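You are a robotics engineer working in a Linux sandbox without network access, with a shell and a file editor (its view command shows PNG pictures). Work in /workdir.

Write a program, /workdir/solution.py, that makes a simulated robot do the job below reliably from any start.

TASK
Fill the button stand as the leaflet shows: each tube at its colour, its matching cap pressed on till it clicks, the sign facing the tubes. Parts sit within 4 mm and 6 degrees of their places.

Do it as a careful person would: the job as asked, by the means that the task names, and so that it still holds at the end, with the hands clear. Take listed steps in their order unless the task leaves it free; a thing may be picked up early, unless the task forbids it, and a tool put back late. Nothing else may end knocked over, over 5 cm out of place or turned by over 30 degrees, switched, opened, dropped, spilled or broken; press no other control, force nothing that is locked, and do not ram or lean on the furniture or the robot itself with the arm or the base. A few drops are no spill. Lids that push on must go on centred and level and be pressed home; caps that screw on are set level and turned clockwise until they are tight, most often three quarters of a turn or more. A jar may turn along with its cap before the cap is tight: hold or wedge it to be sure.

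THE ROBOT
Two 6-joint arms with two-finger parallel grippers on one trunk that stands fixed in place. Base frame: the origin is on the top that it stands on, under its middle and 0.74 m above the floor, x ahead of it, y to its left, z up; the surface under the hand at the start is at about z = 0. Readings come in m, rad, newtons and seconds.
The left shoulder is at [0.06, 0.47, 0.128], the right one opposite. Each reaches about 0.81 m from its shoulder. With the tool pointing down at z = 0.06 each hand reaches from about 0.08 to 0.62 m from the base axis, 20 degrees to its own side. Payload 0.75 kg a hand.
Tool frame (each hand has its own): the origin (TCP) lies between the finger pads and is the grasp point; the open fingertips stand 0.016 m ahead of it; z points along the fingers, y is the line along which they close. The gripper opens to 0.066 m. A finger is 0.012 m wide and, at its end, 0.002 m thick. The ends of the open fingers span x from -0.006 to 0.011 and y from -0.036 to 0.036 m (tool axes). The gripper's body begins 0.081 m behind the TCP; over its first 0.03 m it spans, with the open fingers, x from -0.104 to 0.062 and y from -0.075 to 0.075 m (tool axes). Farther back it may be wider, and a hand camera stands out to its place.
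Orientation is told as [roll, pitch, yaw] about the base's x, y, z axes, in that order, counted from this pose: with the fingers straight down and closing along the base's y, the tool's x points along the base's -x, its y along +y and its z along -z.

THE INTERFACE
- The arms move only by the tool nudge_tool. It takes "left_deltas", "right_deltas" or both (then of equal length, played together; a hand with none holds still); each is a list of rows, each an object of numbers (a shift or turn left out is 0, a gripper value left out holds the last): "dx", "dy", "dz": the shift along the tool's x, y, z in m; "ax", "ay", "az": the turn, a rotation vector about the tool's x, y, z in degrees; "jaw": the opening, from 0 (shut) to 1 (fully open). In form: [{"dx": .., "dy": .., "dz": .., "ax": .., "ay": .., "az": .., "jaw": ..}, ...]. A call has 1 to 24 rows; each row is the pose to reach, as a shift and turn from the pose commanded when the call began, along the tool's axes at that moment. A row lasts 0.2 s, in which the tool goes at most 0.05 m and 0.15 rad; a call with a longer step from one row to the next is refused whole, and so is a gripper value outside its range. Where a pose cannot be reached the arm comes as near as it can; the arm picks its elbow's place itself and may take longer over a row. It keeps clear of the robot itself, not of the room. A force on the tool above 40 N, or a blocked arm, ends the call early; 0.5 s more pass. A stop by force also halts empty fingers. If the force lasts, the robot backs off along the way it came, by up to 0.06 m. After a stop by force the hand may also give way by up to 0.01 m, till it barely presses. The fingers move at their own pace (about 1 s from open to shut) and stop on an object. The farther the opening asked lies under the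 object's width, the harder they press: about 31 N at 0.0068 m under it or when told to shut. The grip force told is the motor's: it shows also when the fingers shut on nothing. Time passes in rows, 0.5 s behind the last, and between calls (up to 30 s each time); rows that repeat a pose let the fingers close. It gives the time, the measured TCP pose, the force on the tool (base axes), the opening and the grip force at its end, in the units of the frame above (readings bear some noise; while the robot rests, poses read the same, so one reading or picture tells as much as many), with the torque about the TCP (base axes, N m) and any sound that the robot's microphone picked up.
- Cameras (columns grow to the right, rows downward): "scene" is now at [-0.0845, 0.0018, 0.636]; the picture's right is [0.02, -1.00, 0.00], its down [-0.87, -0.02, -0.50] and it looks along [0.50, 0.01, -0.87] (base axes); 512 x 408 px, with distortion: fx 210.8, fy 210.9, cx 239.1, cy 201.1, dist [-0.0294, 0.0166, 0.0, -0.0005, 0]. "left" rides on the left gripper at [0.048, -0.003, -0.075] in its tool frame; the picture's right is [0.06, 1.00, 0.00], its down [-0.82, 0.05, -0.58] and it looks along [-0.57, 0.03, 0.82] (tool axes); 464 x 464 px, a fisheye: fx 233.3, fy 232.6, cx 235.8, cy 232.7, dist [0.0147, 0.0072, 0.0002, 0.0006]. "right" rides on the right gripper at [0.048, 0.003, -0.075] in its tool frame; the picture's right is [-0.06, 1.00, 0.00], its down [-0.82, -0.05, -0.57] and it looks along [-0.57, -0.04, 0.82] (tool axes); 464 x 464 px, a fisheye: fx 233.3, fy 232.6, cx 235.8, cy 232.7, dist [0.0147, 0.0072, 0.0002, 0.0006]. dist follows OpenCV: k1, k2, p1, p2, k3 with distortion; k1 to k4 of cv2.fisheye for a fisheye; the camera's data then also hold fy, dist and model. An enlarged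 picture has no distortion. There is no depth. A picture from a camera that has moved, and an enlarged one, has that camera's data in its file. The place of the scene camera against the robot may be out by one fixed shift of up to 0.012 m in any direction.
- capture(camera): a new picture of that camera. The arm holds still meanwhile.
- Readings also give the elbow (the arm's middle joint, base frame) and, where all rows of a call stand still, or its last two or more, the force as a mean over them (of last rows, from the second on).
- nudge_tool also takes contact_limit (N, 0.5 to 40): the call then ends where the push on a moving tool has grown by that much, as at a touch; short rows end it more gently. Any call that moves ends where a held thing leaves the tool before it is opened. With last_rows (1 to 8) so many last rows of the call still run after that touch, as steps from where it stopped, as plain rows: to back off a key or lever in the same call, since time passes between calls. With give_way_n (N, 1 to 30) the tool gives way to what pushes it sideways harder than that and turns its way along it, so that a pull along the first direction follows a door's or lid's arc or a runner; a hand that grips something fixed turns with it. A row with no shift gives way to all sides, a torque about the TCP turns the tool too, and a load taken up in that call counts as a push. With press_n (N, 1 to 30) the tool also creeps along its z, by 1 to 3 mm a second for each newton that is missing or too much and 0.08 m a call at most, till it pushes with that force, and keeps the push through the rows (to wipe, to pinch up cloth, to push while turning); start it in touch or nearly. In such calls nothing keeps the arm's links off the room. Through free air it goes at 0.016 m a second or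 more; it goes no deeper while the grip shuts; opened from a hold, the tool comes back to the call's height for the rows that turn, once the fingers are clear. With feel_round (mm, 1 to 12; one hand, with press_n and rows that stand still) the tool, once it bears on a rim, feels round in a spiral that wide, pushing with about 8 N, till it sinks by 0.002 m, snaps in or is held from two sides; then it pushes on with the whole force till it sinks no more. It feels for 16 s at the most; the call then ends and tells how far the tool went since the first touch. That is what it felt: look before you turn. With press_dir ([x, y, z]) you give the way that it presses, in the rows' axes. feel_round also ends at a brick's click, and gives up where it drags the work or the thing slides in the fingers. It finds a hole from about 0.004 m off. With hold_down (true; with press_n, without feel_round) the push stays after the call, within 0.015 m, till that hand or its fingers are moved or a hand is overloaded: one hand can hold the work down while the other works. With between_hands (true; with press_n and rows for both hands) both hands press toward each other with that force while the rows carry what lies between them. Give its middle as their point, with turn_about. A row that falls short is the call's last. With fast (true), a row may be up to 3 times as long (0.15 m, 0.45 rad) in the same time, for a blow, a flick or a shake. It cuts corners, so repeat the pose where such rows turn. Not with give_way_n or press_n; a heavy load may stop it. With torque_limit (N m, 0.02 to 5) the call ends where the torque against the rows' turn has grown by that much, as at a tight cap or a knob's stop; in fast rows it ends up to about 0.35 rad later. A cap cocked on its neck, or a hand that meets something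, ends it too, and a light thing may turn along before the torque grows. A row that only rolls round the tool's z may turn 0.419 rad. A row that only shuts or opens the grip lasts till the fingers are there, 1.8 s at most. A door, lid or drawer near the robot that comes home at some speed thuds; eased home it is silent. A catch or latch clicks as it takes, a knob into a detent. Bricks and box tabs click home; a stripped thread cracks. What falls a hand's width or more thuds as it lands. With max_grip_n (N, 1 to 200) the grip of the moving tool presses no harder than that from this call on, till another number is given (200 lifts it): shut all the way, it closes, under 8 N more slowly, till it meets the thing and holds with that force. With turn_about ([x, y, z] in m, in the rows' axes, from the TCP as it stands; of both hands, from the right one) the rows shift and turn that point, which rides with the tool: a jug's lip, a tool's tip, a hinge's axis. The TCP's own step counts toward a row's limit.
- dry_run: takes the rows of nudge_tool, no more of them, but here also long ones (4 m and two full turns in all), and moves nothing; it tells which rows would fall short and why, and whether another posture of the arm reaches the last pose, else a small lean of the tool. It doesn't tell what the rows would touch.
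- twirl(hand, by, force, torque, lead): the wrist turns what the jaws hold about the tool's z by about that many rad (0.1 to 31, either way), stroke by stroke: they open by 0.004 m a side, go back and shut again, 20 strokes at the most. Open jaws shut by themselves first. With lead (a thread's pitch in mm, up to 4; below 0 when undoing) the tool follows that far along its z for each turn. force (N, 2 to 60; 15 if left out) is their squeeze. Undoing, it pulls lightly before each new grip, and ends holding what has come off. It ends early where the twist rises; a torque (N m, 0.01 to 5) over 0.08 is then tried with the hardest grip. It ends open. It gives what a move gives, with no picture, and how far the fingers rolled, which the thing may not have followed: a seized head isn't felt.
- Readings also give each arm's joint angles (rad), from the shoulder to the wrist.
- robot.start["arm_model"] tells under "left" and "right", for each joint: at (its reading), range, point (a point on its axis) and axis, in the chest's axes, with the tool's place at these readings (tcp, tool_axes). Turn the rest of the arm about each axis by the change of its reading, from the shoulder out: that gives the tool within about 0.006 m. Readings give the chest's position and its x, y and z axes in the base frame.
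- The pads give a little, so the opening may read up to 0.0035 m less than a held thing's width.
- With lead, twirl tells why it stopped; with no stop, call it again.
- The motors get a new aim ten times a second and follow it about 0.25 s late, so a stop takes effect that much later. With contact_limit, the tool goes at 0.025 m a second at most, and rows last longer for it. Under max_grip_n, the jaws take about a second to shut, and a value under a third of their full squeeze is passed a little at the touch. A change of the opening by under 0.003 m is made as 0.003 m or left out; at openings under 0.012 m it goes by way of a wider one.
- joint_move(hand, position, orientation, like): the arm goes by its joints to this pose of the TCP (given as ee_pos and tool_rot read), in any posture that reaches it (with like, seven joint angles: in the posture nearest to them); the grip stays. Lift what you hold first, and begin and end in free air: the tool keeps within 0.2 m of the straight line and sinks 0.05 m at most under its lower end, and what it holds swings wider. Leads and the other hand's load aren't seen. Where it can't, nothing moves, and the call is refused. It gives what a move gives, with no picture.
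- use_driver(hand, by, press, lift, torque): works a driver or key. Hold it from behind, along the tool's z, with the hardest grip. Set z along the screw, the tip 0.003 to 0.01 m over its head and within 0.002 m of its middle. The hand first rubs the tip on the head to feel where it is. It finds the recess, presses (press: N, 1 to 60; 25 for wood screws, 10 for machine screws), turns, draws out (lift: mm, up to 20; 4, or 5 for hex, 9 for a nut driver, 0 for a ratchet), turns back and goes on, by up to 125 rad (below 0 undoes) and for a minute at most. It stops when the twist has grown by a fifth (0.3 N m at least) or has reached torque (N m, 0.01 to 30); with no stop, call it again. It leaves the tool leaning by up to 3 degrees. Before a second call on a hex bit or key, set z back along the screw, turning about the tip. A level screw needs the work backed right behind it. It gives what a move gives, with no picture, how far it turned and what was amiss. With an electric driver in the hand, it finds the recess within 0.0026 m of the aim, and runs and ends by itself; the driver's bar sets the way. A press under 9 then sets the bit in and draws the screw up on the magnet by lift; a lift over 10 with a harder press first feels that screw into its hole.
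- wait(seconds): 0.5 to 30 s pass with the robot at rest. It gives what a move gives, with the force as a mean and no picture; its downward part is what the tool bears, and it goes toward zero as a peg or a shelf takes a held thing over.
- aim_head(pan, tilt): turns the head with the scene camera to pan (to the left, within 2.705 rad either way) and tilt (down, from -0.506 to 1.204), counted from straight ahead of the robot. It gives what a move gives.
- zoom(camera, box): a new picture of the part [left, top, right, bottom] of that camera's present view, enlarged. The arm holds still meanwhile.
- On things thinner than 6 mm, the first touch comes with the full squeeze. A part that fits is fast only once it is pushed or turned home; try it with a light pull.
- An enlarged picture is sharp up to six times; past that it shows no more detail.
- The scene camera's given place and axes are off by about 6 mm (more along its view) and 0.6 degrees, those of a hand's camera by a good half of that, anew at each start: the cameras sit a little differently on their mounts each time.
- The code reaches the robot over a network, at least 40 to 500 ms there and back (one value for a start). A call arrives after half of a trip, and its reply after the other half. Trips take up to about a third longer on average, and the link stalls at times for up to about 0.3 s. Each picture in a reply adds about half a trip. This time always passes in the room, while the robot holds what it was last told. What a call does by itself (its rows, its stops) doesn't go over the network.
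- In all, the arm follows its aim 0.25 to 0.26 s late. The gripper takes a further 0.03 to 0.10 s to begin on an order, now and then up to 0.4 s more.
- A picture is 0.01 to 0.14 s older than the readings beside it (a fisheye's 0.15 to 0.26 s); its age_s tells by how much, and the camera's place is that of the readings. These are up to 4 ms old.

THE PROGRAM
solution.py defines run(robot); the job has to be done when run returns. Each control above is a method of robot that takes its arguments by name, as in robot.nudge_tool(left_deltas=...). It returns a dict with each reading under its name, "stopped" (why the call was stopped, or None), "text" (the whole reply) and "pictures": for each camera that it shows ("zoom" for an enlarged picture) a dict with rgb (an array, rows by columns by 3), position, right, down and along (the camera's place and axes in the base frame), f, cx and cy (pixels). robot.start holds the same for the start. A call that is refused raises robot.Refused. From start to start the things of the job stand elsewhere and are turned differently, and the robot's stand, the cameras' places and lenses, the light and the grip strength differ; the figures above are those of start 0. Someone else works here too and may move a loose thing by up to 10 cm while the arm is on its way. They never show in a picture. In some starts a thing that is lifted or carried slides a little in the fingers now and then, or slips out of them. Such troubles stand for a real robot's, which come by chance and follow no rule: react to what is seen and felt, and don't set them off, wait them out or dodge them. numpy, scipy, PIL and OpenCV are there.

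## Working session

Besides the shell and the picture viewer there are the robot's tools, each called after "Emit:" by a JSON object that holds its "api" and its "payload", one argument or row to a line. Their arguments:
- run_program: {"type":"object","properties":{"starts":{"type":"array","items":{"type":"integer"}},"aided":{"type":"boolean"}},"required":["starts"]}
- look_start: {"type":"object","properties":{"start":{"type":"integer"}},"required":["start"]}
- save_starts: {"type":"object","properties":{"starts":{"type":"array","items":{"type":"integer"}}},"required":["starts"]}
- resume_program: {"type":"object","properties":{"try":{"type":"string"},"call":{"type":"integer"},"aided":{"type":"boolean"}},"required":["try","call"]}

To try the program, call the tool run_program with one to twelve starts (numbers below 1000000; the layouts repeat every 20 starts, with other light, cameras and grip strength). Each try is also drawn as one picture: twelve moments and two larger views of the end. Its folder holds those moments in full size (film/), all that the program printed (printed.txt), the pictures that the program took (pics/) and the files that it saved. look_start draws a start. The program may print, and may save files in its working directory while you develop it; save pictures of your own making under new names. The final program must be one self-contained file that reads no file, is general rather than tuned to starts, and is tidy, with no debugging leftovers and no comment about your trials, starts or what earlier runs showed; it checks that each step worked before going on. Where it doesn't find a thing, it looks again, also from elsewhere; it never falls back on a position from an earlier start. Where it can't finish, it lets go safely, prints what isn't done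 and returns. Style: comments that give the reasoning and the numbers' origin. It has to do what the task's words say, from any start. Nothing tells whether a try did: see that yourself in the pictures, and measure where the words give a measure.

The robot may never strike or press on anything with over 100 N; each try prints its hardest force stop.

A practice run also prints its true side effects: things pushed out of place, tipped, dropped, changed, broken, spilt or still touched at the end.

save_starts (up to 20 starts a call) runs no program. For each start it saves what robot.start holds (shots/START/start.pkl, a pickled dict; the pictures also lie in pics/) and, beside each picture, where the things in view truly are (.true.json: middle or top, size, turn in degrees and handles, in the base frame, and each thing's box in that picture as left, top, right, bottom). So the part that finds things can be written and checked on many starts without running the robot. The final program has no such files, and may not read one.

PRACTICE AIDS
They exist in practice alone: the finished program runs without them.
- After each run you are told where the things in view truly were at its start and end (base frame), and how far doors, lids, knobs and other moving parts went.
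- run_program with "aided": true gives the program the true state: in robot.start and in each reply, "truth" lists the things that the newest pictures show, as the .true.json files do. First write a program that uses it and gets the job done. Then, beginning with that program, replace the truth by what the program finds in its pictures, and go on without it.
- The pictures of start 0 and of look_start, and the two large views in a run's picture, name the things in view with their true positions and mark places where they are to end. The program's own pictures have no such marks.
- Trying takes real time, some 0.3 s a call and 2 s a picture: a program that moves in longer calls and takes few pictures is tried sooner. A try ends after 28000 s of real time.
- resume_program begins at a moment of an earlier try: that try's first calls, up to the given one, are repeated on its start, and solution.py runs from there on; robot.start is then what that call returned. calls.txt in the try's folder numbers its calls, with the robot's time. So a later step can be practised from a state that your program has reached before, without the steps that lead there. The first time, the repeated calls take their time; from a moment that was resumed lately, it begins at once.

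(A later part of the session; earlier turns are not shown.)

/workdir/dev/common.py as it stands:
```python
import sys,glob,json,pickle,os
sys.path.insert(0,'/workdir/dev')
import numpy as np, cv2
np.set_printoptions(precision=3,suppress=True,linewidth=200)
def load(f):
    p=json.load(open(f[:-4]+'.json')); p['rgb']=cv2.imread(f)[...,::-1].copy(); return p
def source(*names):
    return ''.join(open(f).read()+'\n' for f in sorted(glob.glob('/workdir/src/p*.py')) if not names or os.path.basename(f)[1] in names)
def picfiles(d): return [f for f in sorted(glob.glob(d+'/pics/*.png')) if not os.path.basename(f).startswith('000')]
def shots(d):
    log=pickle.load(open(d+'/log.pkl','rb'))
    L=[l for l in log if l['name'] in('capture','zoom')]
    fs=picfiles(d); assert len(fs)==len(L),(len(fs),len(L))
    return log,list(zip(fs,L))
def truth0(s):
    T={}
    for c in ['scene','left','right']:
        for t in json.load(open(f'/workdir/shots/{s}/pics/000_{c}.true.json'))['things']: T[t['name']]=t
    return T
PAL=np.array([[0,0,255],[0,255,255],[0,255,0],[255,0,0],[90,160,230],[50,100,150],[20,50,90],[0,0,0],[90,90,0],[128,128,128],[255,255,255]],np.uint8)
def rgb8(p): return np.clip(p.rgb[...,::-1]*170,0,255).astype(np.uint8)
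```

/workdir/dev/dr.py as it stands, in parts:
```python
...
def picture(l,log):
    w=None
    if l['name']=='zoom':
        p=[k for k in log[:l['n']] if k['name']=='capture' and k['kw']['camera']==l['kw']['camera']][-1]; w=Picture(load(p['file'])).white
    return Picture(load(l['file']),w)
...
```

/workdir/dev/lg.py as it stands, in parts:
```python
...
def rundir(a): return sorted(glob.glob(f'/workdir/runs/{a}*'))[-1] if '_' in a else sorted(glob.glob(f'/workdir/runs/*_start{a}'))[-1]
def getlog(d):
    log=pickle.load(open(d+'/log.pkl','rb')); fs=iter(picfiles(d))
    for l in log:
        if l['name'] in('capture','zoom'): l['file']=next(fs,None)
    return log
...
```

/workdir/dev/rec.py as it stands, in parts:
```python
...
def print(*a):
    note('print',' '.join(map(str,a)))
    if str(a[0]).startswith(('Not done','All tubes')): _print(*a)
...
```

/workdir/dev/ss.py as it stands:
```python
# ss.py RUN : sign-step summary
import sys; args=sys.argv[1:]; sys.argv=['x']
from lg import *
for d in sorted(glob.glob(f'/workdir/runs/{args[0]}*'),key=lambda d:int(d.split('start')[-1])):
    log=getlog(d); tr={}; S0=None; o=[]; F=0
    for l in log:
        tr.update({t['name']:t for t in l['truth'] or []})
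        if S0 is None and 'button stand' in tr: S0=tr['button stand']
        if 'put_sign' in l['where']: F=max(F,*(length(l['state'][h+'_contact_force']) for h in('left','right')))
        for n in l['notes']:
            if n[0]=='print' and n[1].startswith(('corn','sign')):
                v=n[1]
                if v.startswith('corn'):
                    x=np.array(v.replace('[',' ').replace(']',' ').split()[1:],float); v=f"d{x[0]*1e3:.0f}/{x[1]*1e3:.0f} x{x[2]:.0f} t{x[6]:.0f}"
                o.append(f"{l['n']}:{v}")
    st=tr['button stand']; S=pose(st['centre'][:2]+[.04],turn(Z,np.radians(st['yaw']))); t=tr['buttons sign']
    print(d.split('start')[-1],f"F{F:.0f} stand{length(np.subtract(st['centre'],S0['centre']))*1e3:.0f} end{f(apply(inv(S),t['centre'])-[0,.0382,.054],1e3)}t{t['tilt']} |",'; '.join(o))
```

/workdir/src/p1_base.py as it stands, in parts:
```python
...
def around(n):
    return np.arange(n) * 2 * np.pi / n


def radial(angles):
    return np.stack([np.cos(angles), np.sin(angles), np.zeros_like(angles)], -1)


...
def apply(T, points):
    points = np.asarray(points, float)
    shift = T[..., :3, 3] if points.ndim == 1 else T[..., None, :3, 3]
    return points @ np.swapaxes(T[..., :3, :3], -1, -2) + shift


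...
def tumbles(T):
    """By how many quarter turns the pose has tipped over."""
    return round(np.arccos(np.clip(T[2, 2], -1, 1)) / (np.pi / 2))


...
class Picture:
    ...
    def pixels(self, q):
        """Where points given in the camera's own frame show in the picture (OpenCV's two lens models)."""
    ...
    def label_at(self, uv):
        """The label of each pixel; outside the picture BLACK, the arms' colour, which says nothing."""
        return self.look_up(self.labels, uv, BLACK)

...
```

```bash
cd /workdir/dev; python3 sm.py 025; python3 ss.py 025
```

```text
025_start120 366 snaps 4  tube[0.6 0.7 1.4 0.6] t0 cap[0.7 0.7 1.4 0.7] t0 sign[0.1 0.4 0.0] t0 
     250:green cap: it isn't where it was
025_start121 341 snaps 4  tube[0.3 0.6 0.5 1.7] t0 cap[0.4 0.7 0.5 1.8] t0 sign[-1.0 0.1 0.0] t0 
025_start122 330 snaps 4  tube[1.2 0.4 0.5 0.6] t0 cap[1.2 0.5 0.6 0.7] t0 sign[0.3 -2.7 0.0] t3 
025_start123 532 snaps 4  tube[1.1 1.1 0.4 0.6] t0 cap[1.1 1.2 0.5 0.7] t0 sign[0.3 -0.2 0.0] t0 
     196:yellow cap: it isn't where it was
     231:yellow cap: it met the tube's rim
     243:yellow cap: it met the tube's rim
     258:yellow cap: it met the tube's rim
     260:yellow cap: it doesn't go onto its tube
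     373:blue cap: it met the tube's rim
     397:blue cap: it met the tube's rim
     399:blue cap: the left hand doesn't see the stand where it was
025_start124 409 snaps 4  tube[0.9 0.9 0.1 0.2] t0 cap[1.0 1.0 0.3 0.3] t0 sign[-0.1 0.1 0.0] t0 
     104:yellow tube: the yellow tube left the fingers
     319:blue cap: it isn't where it was
025_start125 451 snaps 4  tube[1.3 0.6 0.8 1.0] t0 cap[1.3 0.7 0.9 1.1] t0 sign[0.3 -1.3 0.0] t0 
     340:sign: no camera shows its face
     387:sign: it isn't seen down in its slot
025_start126 415 snaps 4  tube[0.7 0.9 1.3 0.3] t0 cap[0.8 0.9 1.3 0.5] t0 sign[1.3 -0.5 0.0] t0 
     139!thud@deliver>travel
     139:green tube: the green tube left the fingers
     243:red cap: it isn't where it was
025_start127 445 snaps 4  tube[0.4 1.3 1.4 0.8] t0 cap[0.5 1.3 1.4 0.9] t0 sign[0.1 2.4 0.0] t2 
     60:red tube: it met the hole's rim
     266:green cap: it met the tube's rim
     285:green cap: it met the tube's rim
     299:green cap: it met the tube's rim
     300:green cap: it doesn't go onto its tube
025_start128 363 snaps 4  tube[0.9 1.1 0.1 1.1] t0 cap[0.9 1.1 0.3 1.2] t0 sign[0.1 0.1 0.0] t0 
     72!thud@deliver>travel
     72:yellow tube: the yellow tube left the fingers
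     196:yellow cap: it isn't where it was
025_start129 334 snaps 4  tube[1.0 0.6 1.2 2.0] t0 cap[1.1 0.6 1.2 2.0] t0 sign[0.2 -2.8 0.0] t2 
120 F5 stand0 end[0.1 0.4 0.0]t0 | 353:d-22/6 x11 t-12; 358:d20/24 x-2 t-1
121 F7 stand0 end[-1.0 0.1 0.0]t0 | 321:d-14/12 x-13 t10; 329:d14/23 x-0 t4; 333:d25/26 x0 t0
122 F4 stand1 end[0.3 -2.7 0.0]t3 | 311:d-12/16 x12 t-11; 317:d16/18 x-1 t-1; 321:d25/26 x-1 t-0
123 F4 stand0 end[0.3 -0.2 0.0]t0 | 512:d-11/16 x12 t-11; 519:d14/15 x-3 t-0; 523:d24/24 x-4 t0
124 F6 stand0 end[-0.1 0.1 0.0]t0 | 395:d-8/18 x11 t-11; 401:d19/25 x-0 t-2
125 F14 stand0 end[0.3 -1.3 0.0]t0 | 328:d-5/21 x10 t-11; 336:d13/14 x-13 t0; 340:sign: no camera shows its face; 369:d-15/12 x15 t-11; 375:d10/21 x-18 t4; 379:d19/21 x-2 t1; 387:sign: it isn't seen down in its slot; 434:d-8/19 x14 t-11; 439:d18/23 x-1 t-2; 443:d25/27 x1 t-1
126 F8 stand0 end[1.3 -0.5 0.0]t0 | 398:d-6/21 x-12 t11; 406:d21/25 x-0 t2
127 F7 stand0 end[0.1 2.4 0.0]t2 | 423:d-14/13 x12 t-11; 431:d15/24 x-0 t-4; 435:d25/25 x-1 t-0
128 F7 stand0 end[0.1 0.1 0.0]t0 | 323:d-18/-0 x6 t-7; 341:d-20/7 x-11 t11; 349:d14/24 x-1 t4; 353:d26/26 x1 t0
129 F5 stand0 end[0.2 -2.8 0.0]t2 | 320:d-19/9 x12 t-12; 326:d23/24 x-2 t-0
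```

```bash
cd /workdir/dev; cat lg.py | head -60; python3 lg.py 025_start127 252-300 'green button cap' 'green button tube' | cut -c1-260
```

```text
from common import *
exec(source('1','2','3','4','5','6'))
def rundir(a): return sorted(glob.glob(f'/workdir/runs/{a}*'))[-1] if '_' in a else sorted(glob.glob(f'/workdir/runs/*_start{a}'))[-1]
def getlog(d):
    log=pickle.load(open(d+'/log.pkl','rb')); fs=iter(picfiles(d))
    for l in log:
        if l['name'] in('capture','zoom'): l['file']=next(fs,None)
    return log
def tname(n): return 'buttons sign' if n=='sign' else 'button stand' if n=='stand' else n.replace(' ',' button ')
def f(v,k=1,p=1): return '['+' '.join(f'%.{p}f'%(x*k) for x in np.ravel(v))+']'
def line(l,track=None):
    kw=l['kw']; h=next((k[:-7] for k in kw if k.endswith('_deltas')),kw.get('camera'))
    o=f"{l['n']} {l['where'][-30:]} {l['name'][:4]} {str(h)[0]}"
    if l['name']=='nudge_tool':
        a=l['arms'][h]; s=l['state']
        o+=f" n{kw[h+'_deltas'][0]} p{f(a['tool'][:3,3],1e3)} F{f(s[h+'_contact_force'])} o{s[h+'_opening']*1e3:.1f}"+''.join(f' {k[:7]}={v}' for k,v in kw.items() if 'deltas' not in k and k!='press_dir')
        if l['stopped']: o+=' STOP '+l['stopped'][:18]+'..'+l['stopped'].split(':',1)[-1][:25]
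        o+=''.join(' '+x for x in l['text'].split('\n') if x.startswith('heard'))
    for n in l['notes']:
        if n[0]=='fit': d=n[1]; o+=f" | {d['thing']} {f(d['x'][:3],1e3)}{f(d['x'][3:],57.3)} {d['hits']}/{d['share']:.2f}"
        else: o+=' || '+str(n[1])
    for t in l['truth'] or []:
        if track and t['name'] in map(tname,track): o+=f" <{t['name'][:3]+t['name'][-3:]} {f(t['centre'],1e3,0)} t{t['tilt']}>"
    return o
if __name__=='__main__':
    log=getlog(rundir(sys.argv[1]))
    for r in sys.argv[2].split(','):
        a,b=map(int,r.split('-'))
        for l in log[a-1:b]: print(line(l,sys.argv[3:]))
252 deliver>put_cap>hover>settle nudg r n8 p[337.3 1.4 128.0] F[0.6 2.5 6.6] o36.7
253 deliver>put_cap>hover>settle nudg r n9 p[335.8 0.4 128.0] F[1.1 4.0 4.8] o36.7
254 deliver>put_cap>hover>sight capt r | stand [-0.2 -1.2 -0.3][-0.0 -0.1 0.0] 150/0.89 | green cap [0.8 0.3 0.4][-0.0 -0.0 0.0] 37/0.35 | green cap [0.9 0.3 0.3][-0.0 -0.0 0.0] 38/0.36
255 deliver>put_cap>hover>settle nudg r n9 p[336.4 -0.1 128.3] F[1.3 2.9 3.6] o36.7
256 deliver>put_cap>hover>settle nudg r n9 p[336.3 1.0 131.6] F[0.7 2.3 1.0] o36.7
257 deliver>put_cap>hover>sight capt r | stand [0.4 -0.1 0.1][-0.0 0.0 0.0] 154/0.89 | green cap [0.6 -0.3 0.3][-0.0 0.0 -0.0] 30/0.28 | green cap [0.7 0.0 0.5][-0.0 0.0 0.0] 29/0.27
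258 deliver>put_cap>hover>settle nudg r n9 p[336.8 2.4 134.9] F[-0.2 0.1 0.1] o36.7
259 deliver>put_cap>hover>settle nudg r n8 p[336.4 0.4 130.1] F[0.5 0.7 1.9] o36.7
260 deliver>put_cap>hover>settle nudg r n9 p[337.6 2.3 132.4] F[-0.7 0.0 0.2] o36.7
261 deliver>put_cap>hover>settle nudg r n9 p[337.7 2.4 128.1] F[1.8 4.1 5.8] o36.7
262 deliver>put_cap>hover>sight capt r | stand [-0.0 -0.3 -0.1][-0.0 -0.0 0.0] 149/0.89 | green cap [0.3 0.4 0.2][-0.0 0.0 0.0] 34/0.32 | green cap [0.3 0.4 0.2][-0.0 0.0 0.0] 36/0.34
263 deliver>put_cap>hover>settle nudg r n10 p[337.0 1.2 127.9] F[1.3 2.3 2.7] o36.7
264 deliver>put_cap>hover>sight capt r | stand [-0.2 0.0 -0.0][-0.0 -0.1 -0.0] 150/0.89 | green cap [-0.4 -0.2 -0.4][0.0 0.0 -0.0] 37/0.35 | green cap [0.1 -0.3 -1.0][0.0 0.0 -0.0] 27/0.25
265 deliver>put_cap>lower nudg r n13 p[337.5 2.4 126.2] F[1.2 0.2 2.0] o36.4 contact=4 STOP stopped in row 5 (.. the force on the tool ch
266 deliver>put_cap>lower nudg r n13 p[337.4 2.2 126.3] F[-1.1 -2.5 -0.7] o36.4 contact=4 STOP stopped in row 4 (.. the force on the tool ch || green cap: it met the tube's rim
267 deliver>put_cap nudg r n8 p[336.4 0.1 167.6] F[-2.1 -1.4 -2.3] o36.4
268 deliver>put_cap nudg r n1 p[337.6 2.4 173.7] F[-1.2 -1.0 -0.6] o36.4
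269 deliver>put_cap>sight capt r | stand [0.1 0.2 -0.2][-0.0 0.0 -0.1] 202/0.90 | green cap [-0.3 -0.1 1.5][-0.0 0.0 0.0] 32/0.30 | green cap [0.4 0.2 0.6][-0.0 0.0 0.0] 34/0.32 | green tube [0.5 0.9 -0.5][0.0 0.4 0.0] 108/0.66
270 deliver>put_cap>hover>settle nudg r n12 p[336.9 6.9 141.2] F[0.5 0.9 1.2] o36.4
271 deliver>put_cap>hover>settle nudg r n7 p[337.0 2.4 131.7] F[0.7 1.1 0.8] o36.4
272 deliver>put_cap>hover>settle nudg r n9 p[337.9 3.5 133.6] F[0.2 0.2 1.5] o36.4
273 deliver>put_cap>hover>settle nudg r n9 p[337.7 3.5 126.0] F[1.0 4.6 6.3] o36.4
274 deliver>put_cap>hover>sight capt r | stand [0.0 -1.0 -0.2][0.0 0.0 0.1] 152/0.91 | green cap [-0.8 -0.3 0.8][0.0 -0.0 -0.0] 41/0.39 | green cap [0.9 0.1 -1.3][-0.0 -0.0 0.0] 36/0.34
275 deliver>put_cap>hover>settle nudg r n10 p[336.0 0.7 126.1] F[2.5 3.2 0.9] o36.4
276 deliver>put_cap>hover>settle nudg r n10 p[338.2 1.1 129.2] F[2.7 4.9 0.5] o36.4
277 deliver>put_cap>hover>settle nudg r n10 p[336.5 3.0 132.6] F[1.7 4.0 0.4] o36.4
278 deliver>put_cap>hover>settle nudg r n9 p[337.1 1.7 133.6] F[2.9 3.4 1.4] o36.4
279 deliver>put_cap>hover>sight capt r | stand [0.1 -0.2 0.1][-0.0 0.0 0.0] 155/0.90 | green cap [0.8 -0.3 -0.8][0.0 0.0 -0.0] 26/0.25 | green cap [1.0 -0.3 -1.0][0.0 0.0 -0.0] 28/0.26
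280 deliver>put_cap>hover>settle nudg r n9 p[337.0 2.6 139.7] F[-0.1 1.6 0.4] o36.4
281 deliver>put_cap>hover>sight capt r | stand [-0.1 0.1 0.2][-0.0 -0.0 -0.0] 163/0.87 | green cap [1.3 0.6 -1.8][-0.0 0.0 0.0] 34/0.32 | green cap [1.4 0.7 -1.9][-0.0 0.0 0.0] 30/0.28
282 deliver>put_cap>hover>settle nudg r n8 p[338.6 3.8 132.4] F[-0.2 1.4 0.7] o36.4
283 deliver>put_cap>hover>sight capt r | stand [-0.1 -0.4 0.0][0.0 -0.0 -0.0] 159/0.89 | green cap [-0.8 -0.0 1.0][-0.0 0.0 0.0] 33/0.31 | green cap [1.9 0.3 -2.2][-0.0 0.0 0.0] 28/0.26
284 deliver>put_cap>lower nudg r n15 p[339.3 3.8 124.5] F[-0.9 -2.4 0.1] o36.4 contact=4 STOP stopped in row 6 (.. the force on the tool ch
285 deliver>put_cap>lower nudg r n12 p[340.0 4.5 124.2] F[-0.7 -1.0 0.8] o36.4 contact=4 STOP stopped in row 5 (.. the force on the tool ch || green cap: it met the tube's rim
286 deliver>put_cap nudg r n9 p[339.5 3.6 171.4] F[-0.6 -3.3 -1.3] o36.4
287 deliver>put_cap>sight capt r | stand [0.3 0.2 -0.4][-0.0 0.1 -0.1] 202/0.91 | green cap [0.1 0.1 1.9][-0.0 -0.0 0.0] 28/0.26 | green cap [0.4 0.0 1.6][-0.0 -0.0 0.0] 26/0.25 | green tube [0.9 1.2 -0.8][0.4 -0.5 0.0] 126/0.77
288 deliver>put_cap>hover>settle nudg r n12 p[336.6 6.6 137.7] F[0.6 2.5 0.5] o36.4
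289 deliver>put_cap>hover>settle nudg r n8 p[337.7 2.0 129.6] F[1.1 2.5 1.7] o36.4
290 deliver>put_cap>hover>settle nudg r n10 p[339.2 4.4 137.0] F[1.5 1.1 1.0] o36.4
291 deliver>put_cap>hover>settle nudg r n8 p[338.1 2.3 130.2] F[1.1 1.5 1.0] o36.4
292 deliver>put_cap>hover>sight capt r | stand [-0.3 -0.5 0.2][0.0 -0.1 0.1] 155/0.92 | green cap [0.8 -0.0 -1.3][-0.0 0.0 0.0] 33/0.31 | green cap [0.8 -0.1 -1.0][-0.0 0.0 -0.0] 30/0.28
293 deliver>put_cap>hover>settle nudg r n9 p[338.9 4.9 136.7] F[0.2 -0.1 1.3] o36.4
294 deliver>put_cap>hover>settle nudg r n8 p[339.3 3.2 129.2] F[-0.4 0.2 0.7] o36.4
295 deliver>put_cap>hover>settle nudg r n9 p[339.9 4.0 132.6] F[0.5 0.8 1.4] o36.4
296 deliver>put_cap>hover>settle nudg r n9 p[338.4 4.6 130.5] F[-0.2 0.0 1.2] o36.4
297 deliver>put_cap>hover>sight capt r | stand [0.1 -0.4 -0.1][-0.0 0.0 -0.0] 161/0.89 | green cap [2.0 0.1 -2.1][-0.0 0.0 0.0] 30/0.28 | green cap [2.2 0.6 -2.6][-0.0 0.0 0.0] 31/0.29 | green cap [-2.8 0.5 3.5][-0.0 0.0 0.0] 27/0.25 | green cap [2.3 0.6 -2.9]
298 deliver>put_cap>lower nudg r n14 p[340.7 5.8 123.7] F[1.1 0.3 2.5] o36.4 contact=4 STOP stopped in row 6 (.. the force on the tool ch
299 deliver>put_cap>lower nudg r n12 p[340.6 5.7 123.6] F[-1.0 -0.3 1.9] o36.4 contact=4 STOP stopped in row 4 (.. the force on the tool ch || green cap: it met the tube's rim
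300 deliver>put_cap nudg r n9 p[339.6 4.0 173.8] F[-1.4 -4.0 -2.1] o36.4 || green cap: it doesn't go onto its tube
```

```bash
cd /workdir/dev; cat dr.py; python3 lg.py 025_start127 234-251 'green button cap' | cut -c1-240;  python3 dr.py 025_start127 254,269,283,297
```

```text
from lg import *
def thing_of(n):
    if n=='sign': return Sign()
    if n=='stand': s=Stand(); s.colours=[0,1,2,3]; return s
    if n=='fingers': return None
    c,k=n.split(); return {'tube':Tube,'cap':Cap}[k](COLOURS.index(c))
def picture(l,log):
    w=None
    if l['name']=='zoom':
        p=[k for k in log[:l['n']] if k['name']=='capture' and k['kw']['camera']==l['kw']['camera']][-1]; w=Picture(load(p['file'])).white
    return Picture(load(l['file']),w)
def overlay(pic,items,sc=2):
    im=cv2.resize(rgb8(pic),None,fx=sc,fy=sc,interpolation=cv2.INTER_CUBIC)
    for th,C in items:
        e=(th.edges if th else finger_edges)(inv(C)[:3,3])
        for p in pic.pixels(apply(C,e.arrays()[0])): cv2.circle(im,tuple(np.rint(np.clip((p+.5)*sc-.5,-9,5000)).astype(int)),1,(255,0,255),-1)
        for p in match_edges(pic,C,e,2)[1]: cv2.circle(im,tuple(np.rint((p+.5)*sc-.5).astype(int)),1,(0,255,0),-1)
    return im
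def draw(l,log,sc=2,plain=False):
    im=overlay(picture(l,log),[] if plain else [(thing_of(n[1]['thing']),n[1]['C']) for n in l['notes'] if n[0]=='fit'],sc)
    cv2.putText(im,str(l['n']),(im.shape[1]//2-20,20),0,.7,(0,255,255),2); return im
def tile(ims,cols):
    h=max(i.shape[0] for i in ims); w=max(i.shape[1] for i in ims)
    W=np.zeros((h*((len(ims)+cols-1)//cols),w*cols,3),np.uint8)
    for k,i in enumerate(ims): W[h*(k//cols):h*(k//cols)+i.shape[0],w*(k%cols):w*(k%cols)+i.shape[1]]=i
    return W
if __name__=='__main__':
    # dr.py run n,n,n [scale] [crop] [plain]
    log=getlog(rundir(sys.argv[1])); sc=float(sys.argv[3]) if len(sys.argv)>3 else 1; cr=int(sys.argv[4]) if len(sys.argv)>4 else 0
    ims=[draw(log[int(n)-1],log,sc,len(sys.argv)>5) for n in sys.argv[2].split(',')]
    if cr: ims=[i[:int(370*sc),int(cr*sc):-int(cr*sc)] for i in ims]
    cv2.imwrite('/workdir/view/a.png',tile(ims,min(len(ims),max(1,1900//ims[0].shape[1]))))
234 approach>travel nudg r n13 p[196.6 -318.3 63.4] F[0.7 0.3 0.8] o59.4
235 grasp capt r | green cap [5.2 -3.4 -0.1][0.1 0.0 -0.0] 93/0.88
236 grasp>settle nudg r n8 p[199.0 -317.7 59.6] F[-0.6 1.2 0.5] o59.4
237 grasp>settle nudg r n9 p[200.2 -319.9 59.6] F[0.2 0.7 1.4] o59.4
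238 grasp capt r | green cap [-0.8 -1.8 7.5][-0.0 -0.0 -0.0] 55/0.52 | green cap [-0.1 -0.1 5.0][0.0 -0.0 0.0] 34/0.32
239 grasp>settle nudg r n11 p[194.9 -318.7 66.5] F[0.0 0.2 1.7] o59.4
240 grasp capt r | green cap [5.7 -3.4 -0.5][0.1 0.1 -0.0] 96/0.91
241 grasp>settle nudg r n8 p[201.3 -318.8 61.1] F[-0.8 0.1 1.2] o59.4
242 grasp capt r | green cap [-0.3 -1.8 7.3][-0.0 0.0 0.0] 53/0.50 | green cap [-1.0 0.6 3.9][0.0 -0.0 0.0] 33/0.31
243 grasp>settle nudg r n11 p[194.6 -317.5 66.8] F[-0.8 1.3 0.9] o59.4
244 grasp>lower nudg r n11 p[195.2 -318.3 26.9] F[0.0 -1.2 1.9] o59.4 contact=6
245 grasp capt r | green cap [-1.7 -0.3 -1.4][0.0 0.1 0.0] 51/0.48 | green cap [-1.8 -0.3 -1.4][0.0 0.1 -0.0] 50/0.47
246 grasp>jaws nudg r n1 p[195.4 -318.3 26.2] F[1.5 0.4 3.4] o36.7
247  nudg r n8 p[193.0 -323.3 61.9] F[-0.5 0.2 -1.2] o36.7
248  nudg r n1 p[196.1 -319.1 66.3] F[1.3 -1.5 -1.0] o36.7
249 deliver>travel nudg r n17 p[332.8 -2.8 179.9] F[-2.0 -4.6 -1.7] o36.7
250 deliver>put_cap>sight capt r | stand [0.6 -0.8 -0.1][0.0 0.1 -0.0] 207/0.89 | green cap [2.7 0.2 -4.6][0.0 -0.0 -0.0] 45/0.42 | green cap [2.6 0.2 -4.5][0.0 -0.0 -0.0] 44/0.42 | green tube [-0.0 -0.1 -0.5][-1.2 0.3 0.0] 104/0.64
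251 deliver>put_cap>hover>settle nudg r n14 p[333.0 7.7 135.4] F[-0.4 0.4 0.2] o36.7
```

View /workdir/view/a.png

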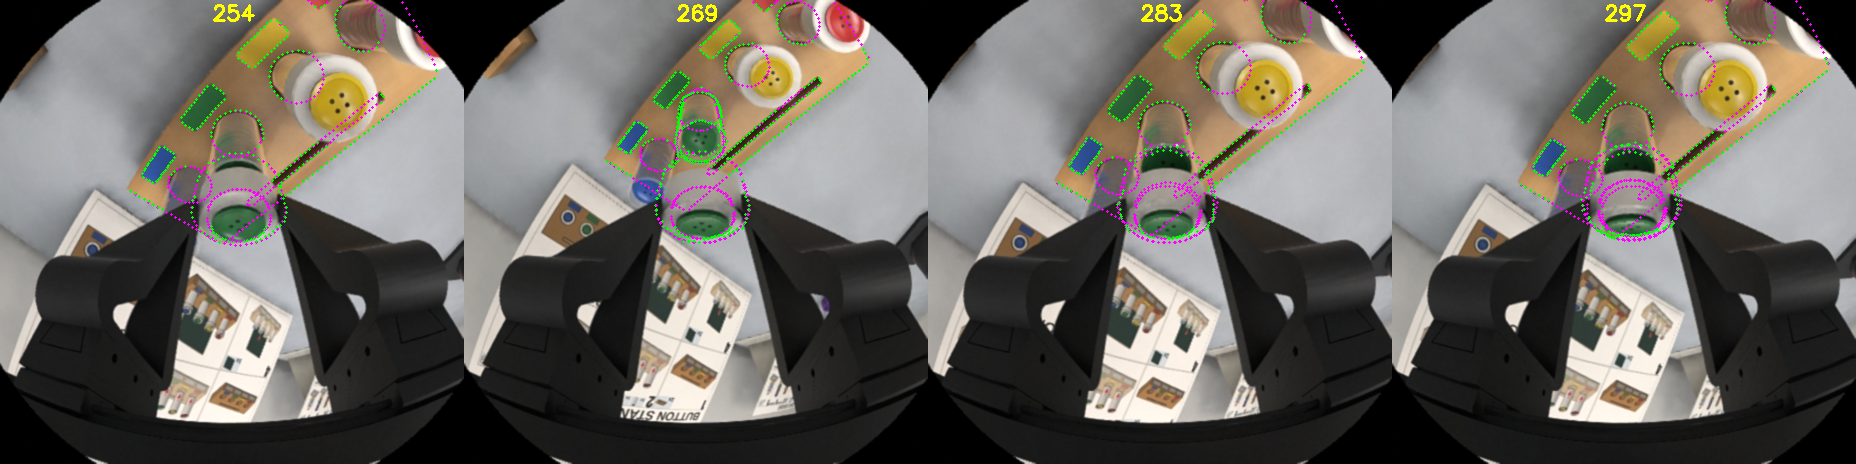

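```bash
cd /workdir/dev; python3 dr.py 025_start127 235,238,245,250 2 120
```

```text
(no output)
```

View /workdir/view/a.png

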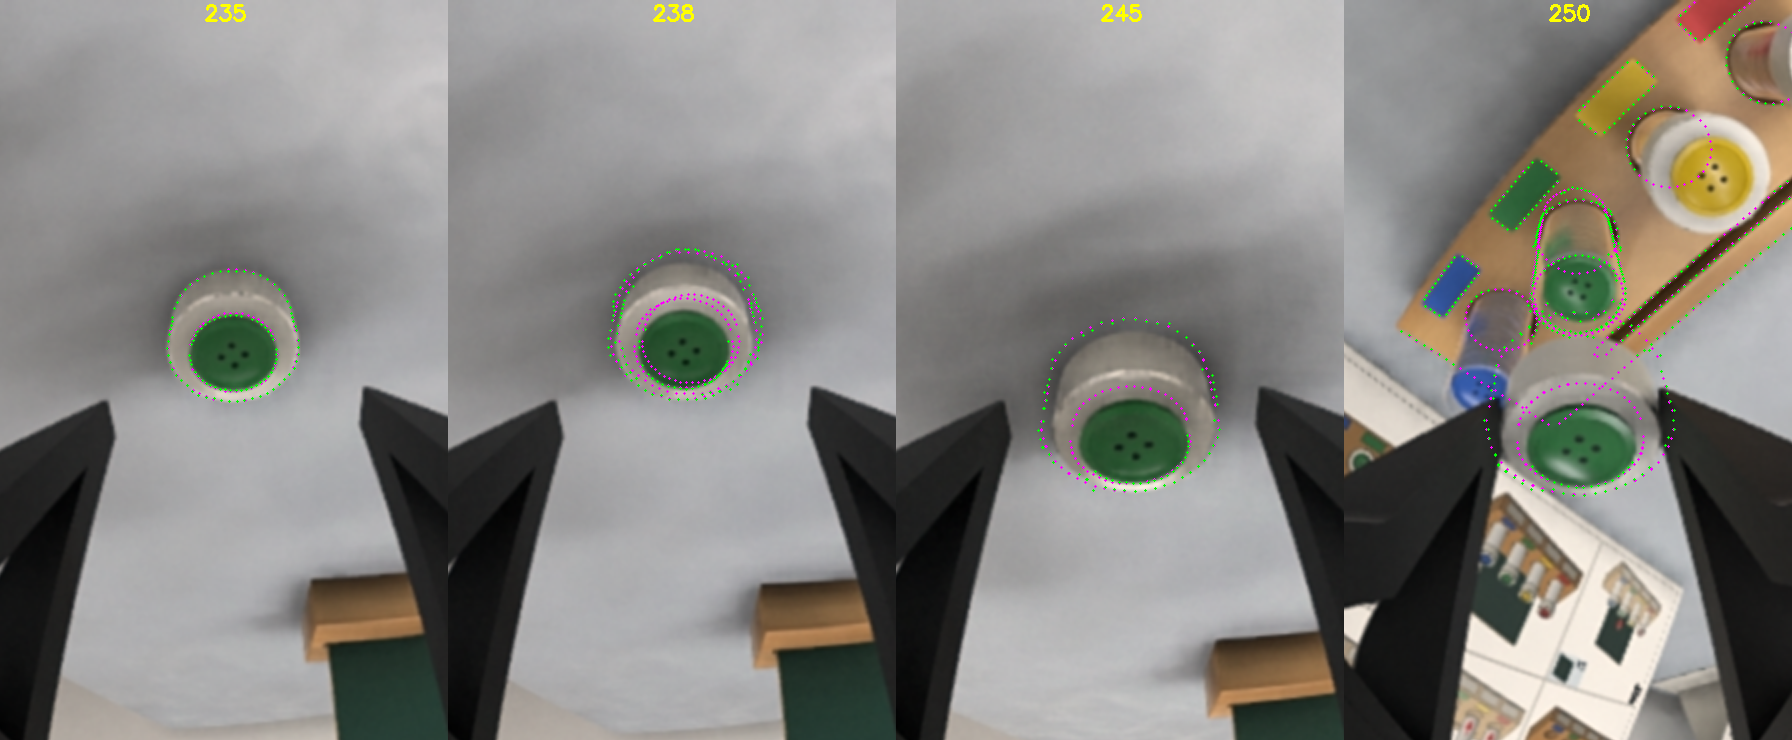

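```bash
cd /workdir/dev; cat > t1.py <<'E'
from dr import *
log=getlog(rundir('025_start127'))
for n in (235,238,245,250,254):
    l=log[n-1]; pic=picture(l,log)
    C=[x[1]['C'] for x in l['notes'] if x[0]=='fit' and 'cap' in x[1]['thing']][0]
    uv=pic.pixels(apply(C,0.0194*Z+0.007*radial(around(12))))
    hsv=cv2.cvtColor(pic.rgb,cv2.COLOR_RGB2HSV)
    u=np.rint(uv).astype(int)
    print(n,pic.white,pic.grain,pic.label_at(uv),np.median(hsv[u[:,1],u[:,0]],0))
E
python3 t1.py; python3 lg.py 025_start123 198-232 'yellow button cap' | grep -v 'settle nudg'| cut -c1-240; python3 lg.py 025_start123 340-400 'blue button cap' | grep -v 'settle nudg'| cut -c1-240
```

```text
235 [131. 144. 153.] 0.013056391850113869 [2 2 2 2 2 2 2 2 2 2 2 2] [128.769   0.489   0.49 ]
238 [122. 134. 142.] 0.01356121152639389 [2 2 2 2 2 2 2 2 2 2 2 2] [129.656   0.508   0.475]
245 [109. 120. 128.] 0.014878949150443077 [2 2 2 2 2 8 8 8 2 2 2 2] [128.69    0.473   0.471]
250 [146. 158. 167.] 0.0164817962795496 [9 2 2 2 2 2 2 2 2 2 9 9] [133.045   0.5     0.621]
254 [136. 147. 154.] 0.017388928681612015 [2 2 2 2 2 2 8 2 2 2 2 2] [132.381   0.469   0.603]
198 survey>park>travel nudg l n1 p[278.0 438.0 263.5] F[-1.1 0.1 -2.1] o66.1
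199 survey>survey capt s
200 survey>survey zoom s | stand [-0.0 0.0 0.3][-0.0 0.0 0.0] 326/0.99
201 survey>survey zoom s
202 survey>survey zoom s
203 survey>survey zoom s | sign [3.0 3.9 -3.0][-0.0 0.3 -1.4] 180/0.93
204 approach>travel nudg l n23 p[195.5 12.9 57.9] F[-1.0 2.8 0.9] o59.9
205 grasp capt l | yellow cap [-0.8 -2.6 -0.2][-0.1 0.0 0.0] 76/0.72
208 grasp capt l | yellow cap [-1.7 2.3 5.3][-0.1 -0.0 0.0] 52/0.49 | yellow cap [-1.7 2.3 5.3][-0.1 -0.0 0.0] 52/0.49
210 grasp capt l | yellow cap [-2.3 1.2 4.6][0.0 0.0 0.0] 50/0.47 | yellow cap [-1.8 2.8 5.9][-0.0 0.0 -0.0] 51/0.48
211 grasp>lower nudg l n10 p[185.8 4.4 29.9] F[-0.6 -0.3 1.4] o59.9 contact=6
212 grasp>lower nudg l n1 p[185.6 4.7 26.8] F[0.1 -1.2 1.3] o59.9 contact=6
213 grasp capt l | yellow cap [-0.5 1.1 -0.3][-0.1 0.1 -0.0] 49/0.46 | yellow cap [-0.5 1.2 -0.2][-0.0 0.1 -0.0] 48/0.45
214 grasp>jaws nudg l n1 p[185.1 4.4 25.6] F[-0.2 0.2 3.2] o36.7
215  nudg l n7 p[183.7 11.8 50.3] F[0.4 0.6 -1.4] o36.7
216  nudg l n5 p[185.6 4.3 65.1] F[0.7 0.1 -1.5] o36.7
217 deliver>travel nudg l n14 p[378.3 12.5 191.3] F[0.9 -1.6 0.4] o36.7
218 deliver>put_cap>sight capt l | stand [0.2 -0.6 1.6][0.0 0.1 0.0] 180/0.90 | yellow cap [0.1 0.1 -1.5][0.0 -0.0 -0.0] 33/0.31 | yellow cap [0.2 0.1 -1.7][0.0 -0.0 -0.0] 34/0.32 | yellow tube [-0.7 -0.3 -0.2][2.2 1.5 -0.0] 75/0.46 | yello
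223 deliver>put_cap>hover>sight capt l | stand [-0.4 0.0 -0.7][-0.1 0.1 -0.1] 136/0.89 | yellow cap [1.8 0.4 -2.6][-0.0 -0.0 0.0] 42/0.40 | yellow cap [1.7 0.4 -2.5][-0.0 -0.0 0.0] 43/0.41
227 deliver>put_cap>hover>sight capt l | stand [-0.0 0.0 0.1][-0.0 0.1 -0.0] 134/0.88 | yellow cap [1.0 -0.1 -1.4][0.0 -0.0 -0.0] 39/0.37 | yellow cap [1.5 -0.0 -2.1][0.0 -0.0 -0.0] 36/0.34
230 deliver>put_cap>hover>sight capt l | stand [-0.6 -0.1 0.1][-0.0 0.0 -0.0] 132/0.88 | yellow cap [0.5 -0.4 -0.6][-0.0 -0.0 -0.0] 35/0.33 | yellow cap [1.2 -0.1 -1.5][-0.0 -0.0 0.0] 34/0.32
231 deliver>put_cap>lower nudg l n14 p[387.0 9.4 127.8] F[0.3 -1.0 1.6] o36.7 contact=4 STOP stopped in row 5 (.. the force on the tool ch || yellow cap: it met the tube's rim
232 deliver>put_cap nudg l n8 p[386.6 11.2 160.9] F[0.3 0.1 -1.7] o36.7
340 deliver>put_cap>lower nudg r n10 p[439.3 25.0 112.2] F[-1.2 -0.2 3.1] o36.7 contact=4 STOP stopped in row 10 .. the force on the tool ch
341 deliver>put_cap>lower nudg r n7 p[439.1 24.4 112.6] F[-1.8 -3.5 0.5] o36.7 contact=4 STOP stopped in row 5 (.. the force on the tool ch
342 liver>put_cap>press_home>lower nudg r n22 p[440.6 24.3 111.6] F[0.9 -0.4 -0.7] o36.7 contact=8 STOP stopped in row 6 (.. the force on the tool ch heard: snap
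343 put_cap>press_home>let_go>jaws nudg r n1 p[439.1 23.7 110.6] F[0.3 -0.5 0.4] o48.7
344 iver>put_cap>press_home>let_go nudg r n7 p[437.8 22.2 137.3] F[0.1 0.0 -0.7] o48.7
345 iver>put_cap>press_home>let_go nudg r n2 p[439.6 24.1 151.6] F[0.8 0.2 -1.4] o48.7
346 liver>put_cap>press_home>check capt r | stand [-0.2 -0.0 -0.4][0.1 -0.1 -0.1] 164/0.97 | green cap [-3.7 0.4 -0.0][-0.0 -0.0 -0.0] 86/0.81 || green cap is off by [-0.6  0.4 -0. ]
347 survey>park>travel nudg r n24 p[278.9 -445.1 267.6] F[1.6 0.3 0.9] o65.8
348 survey>survey capt s
349 survey>survey zoom s | stand [-0.0 -0.0 0.3][-0.0 0.0 -0.0] 326/0.99
350 survey>survey zoom s
351 survey>survey zoom s
352 survey>survey zoom s | sign [3.6 4.8 -2.9][-0.0 0.3 -0.7] 181/0.93
353 approach>travel nudg l n24 p[228.3 -32.2 157.6] F[-1.1 4.5 -2.0] o59.9
354 approach>travel nudg l n9 p[120.9 -137.3 55.8] F[0.1 -1.2 1.7] o59.9
355 grasp capt l | blue cap [0.4 -5.3 1.0][0.0 -0.0 -0.0] 87/0.82
357 grasp capt l | blue cap [1.7 -0.1 5.2][0.0 -0.0 0.0] 59/0.56
359 grasp capt l | blue cap [0.7 0.1 4.8][-0.1 0.1 -0.0] 48/0.45 | blue cap [0.6 6.8 7.8][-0.0 0.0 -0.0] 34/0.32
360 grasp>lower nudg l n9 p[116.2 -141.0 33.4] F[-0.2 -0.9 1.3] o59.9 contact=6
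361 grasp>lower nudg l n2 p[115.9 -140.0 25.2] F[0.3 -0.8 1.0] o59.9 contact=6
362 grasp capt l | blue cap [0.1 2.1 0.3][0.1 0.1 -0.0] 42/0.40 | blue cap [0.1 2.1 0.3][0.1 0.1 -0.0] 40/0.38
363 grasp>jaws nudg l n1 p[115.2 -139.9 24.7] F[0.8 -0.1 4.5] o36.7
364  nudg l n8 p[115.5 -135.2 41.8] F[-1.2 0.1 -1.7] o36.7
365  nudg l n5 p[115.6 -139.9 64.3] F[1.0 0.1 -2.0] o36.7
366 deliver>travel nudg l n20 p[491.8 21.2 181.8] F[-4.4 3.9 -2.3] o36.7
367 deliver>put_cap>sight capt l | stand [-0.7 -0.9 -0.2][0.1 -0.1 0.3] 73/0.95 | blue cap [1.1 -0.3 -1.5][-0.0 -0.0 0.0] 38/0.36 | blue cap [1.2 -0.3 -1.5][-0.0 -0.0 0.0] 38/0.36 | blue tube [0.7 -0.6 -0.5][2.5 1.2 -0.0] 102/0.63
372 deliver>put_cap>hover>sight capt l | stand [-0.4 -0.2 0.3][-0.2 -0.1 0.1] 55/0.85 | blue cap [1.0 0.2 -1.4][-0.0 -0.0 0.0] 34/0.32 | blue cap [0.9 0.2 -1.2][-0.0 -0.0 0.0] 35/0.33
373 deliver>put_cap>lower nudg l n13 p[500.7 19.2 126.7] F[-1.2 0.5 0.0] o36.7 contact=4 STOP stopped in row 4 (.. the force on the tool ch || blue cap: it met the tube's rim
374 deliver>put_cap nudg l n8 p[499.9 20.7 172.9] F[-4.1 3.8 -1.2] o36.7
375 deliver>put_cap>sight capt l | stand [-0.0 -0.5 -0.2][0.1 -0.1 0.1] 69/0.95 | blue cap [1.4 0.0 -1.6][-0.0 -0.0 0.0] 34/0.32 | blue cap [1.6 -0.0 -1.8][-0.0 -0.0 0.0] 34/0.32 | blue tube [0.6 -0.9 -0.8][1.7 0.4 -0.0] 108/0.66
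380 deliver>put_cap>hover>sight capt l | stand [-0.1 0.1 0.1][-0.1 -0.1 0.0] 52/0.84 | blue cap [-1.8 -0.7 1.7][-0.0 -0.0 -0.0] 30/0.28 | blue cap [1.0 0.4 -1.9][-0.0 -0.0 0.0] 31/0.29
385 deliver>put_cap>hover>sight capt l | stand [-0.2 -0.2 0.2][-0.0 -0.1 0.0] 51/0.82 | blue cap [2.6 -0.0 -3.5][0.0 -0.0 -0.0] 28/0.26 | blue cap [1.5 0.1 -2.1][-0.0 -0.0 0.0] 27/0.25
389 deliver>put_cap>hover>sight capt l | stand [-0.2 -0.0 -0.2][-0.0 -0.0 -0.0] 42/0.76 | stand [-0.7 -0.0 -0.4][0.0 0.2 -0.2] 37/0.67 | stand [-0.7 -0.0 -0.4][0.0 0.2 -0.2] 37/0.67 | blue cap [1.7 0.5 -2.6][-0.0 -0.0 0.0] 29/0.27 | blue ca
394 deliver>put_cap>hover>sight capt l | stand [-0.2 0.1 -0.5][0.0 0.0 -0.0] 33/0.66 | stand [-0.2 0.1 -0.5][0.0 0.0 -0.0] 33/0.66 | stand [-0.5 0.3 -0.5][0.2 0.2 -0.1] 33/0.67 | stand [-0.5 0.3 -0.5][0.2 0.2 -0.1] 33/0.67 | blue cap [1.9 0
395 deliver>put_cap>lower nudg l n15 p[508.2 10.3 113.6] F[-1.1 1.1 0.1] o36.7 contact=4 STOP stopped in row 13 .. the force on the tool ch
396 deliver>put_cap>lower nudg l n11 p[509.8 8.1 111.4] F[-0.9 1.1 1.8] o36.7 contact=4 STOP stopped in row 6 (.. the force on the tool ch
397 deliver>put_cap>lower nudg l n10 p[510.0 7.7 111.3] F[0.7 0.8 2.6] o36.7 contact=4 STOP stopped in row 6 (.. the force on the tool ch || blue cap: it met the tube's rim
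398 deliver>put_cap nudg l n9 p[509.5 10.3 169.8] F[-4.2 4.9 -1.0] o36.7
399 deliver>put_cap>sight capt l | stand [-0.4 -0.6 -0.4][0.1 -0.0 0.0] 39/0.91 | stand [-0.5 -0.7 -0.5][0.1 0.0 0.1] 40/0.91 || blue cap: the left hand doesn't see the stand where it was
400 survey>park>travel nudg l n21 p[366.4 430.8 285.9] F[1.5 -0.5 1.9] o36.7
```

```bash
cd /workdir/dev; cat common.py; ls ../runs | sed 's/_.*//' | uniq -c | tail -12; du -sh ../runs; cat > cb0.py <<'E'
# collect cap fits
from dr import *
out=[]
for d in sorted(glob.glob('/workdir/runs/02[015]_*')+glob.glob('/workdir/runs/01[789]_*')):
    try: log=getlog(d)
    except Exception as e: continue
    for l in log:
        if l['name']!='capture' or l['kw']['camera']=='scene': continue
        fs=[x[1] for x in l['notes'] if x[0]=='fit' and 'cap' in x[1]['thing']]
        if fs and not tumbles(fs[0]['cam']@fs[0]['C0']):
            b=max(fs,key=lambda k:k['hits'])
            out.append(dict(run=d.split('/')[-1],n=l['n'],file=l['file'],where=l['where'],**b))
pickle.dump(out,open('caps.pkl','wb')); print(len(out))
for w in ('grasp','sight','check'):
    s=np.array([o['share'] for o in out if o['where'].endswith(w)]); print(w,len(s),np.percentile(s,[1,5,10,25,50,90]).round(2))
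E
python3 cb0.py
```

```text
import sys,glob,json,pickle,os
sys.path.insert(0,'/workdir/dev')
import numpy as np, cv2
np.set_printoptions(precision=3,suppress=True,linewidth=200)
def load(f):
    p=json.load(open(f[:-4]+'.json')); p['rgb']=cv2.imread(f)[...,::-1].copy(); return p
def source(*names):
    return ''.join(open(f).read()+'\n' for f in sorted(glob.glob('/workdir/src/p*.py')) if not names or os.path.basename(f)[1] in names)
def picfiles(d): return [f for f in sorted(glob.glob(d+'/pics/*.png')) if not os.path.basename(f).startswith('000')]
def shots(d):
    log=pickle.load(open(d+'/log.pkl','rb'))
    L=[l for l in log if l['name'] in('capture','zoom')]
    fs=picfiles(d); assert len(fs)==len(L),(len(fs),len(L))
    return log,list(zip(fs,L))
def truth0(s):
    T={}
    for c in ['scene','left','right']:
        for t in json.load(open(f'/workdir/shots/{s}/pics/000_{c}.true.json'))['things']: T[t['name']]=t
    return T
PAL=np.array([[0,0,255],[0,255,255],[0,255,0],[255,0,0],[90,160,230],[50,100,150],[20,50,90],[0,0,0],[90,90,0],[128,128,128],[255,255,255]],np.uint8)
def rgb8(p): return np.clip(p.rgb[...,::-1]*170,0,255).astype(np.uint8)
      6 013
      2 014
      3 015
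      2 016
      4 017
      6 018
      5 019
     10 021
     12 022
      1 023
     11 024
     10 025
3.7G	../runs
846
grasp 430 [0.07 0.55 0.65 0.74 0.83 0.98]
sight 291 [0.26 0.32 0.42 0.6  0.67 0.75]
check 104 [0.69 0.75 0.77 0.8  0.83 0.92]
```

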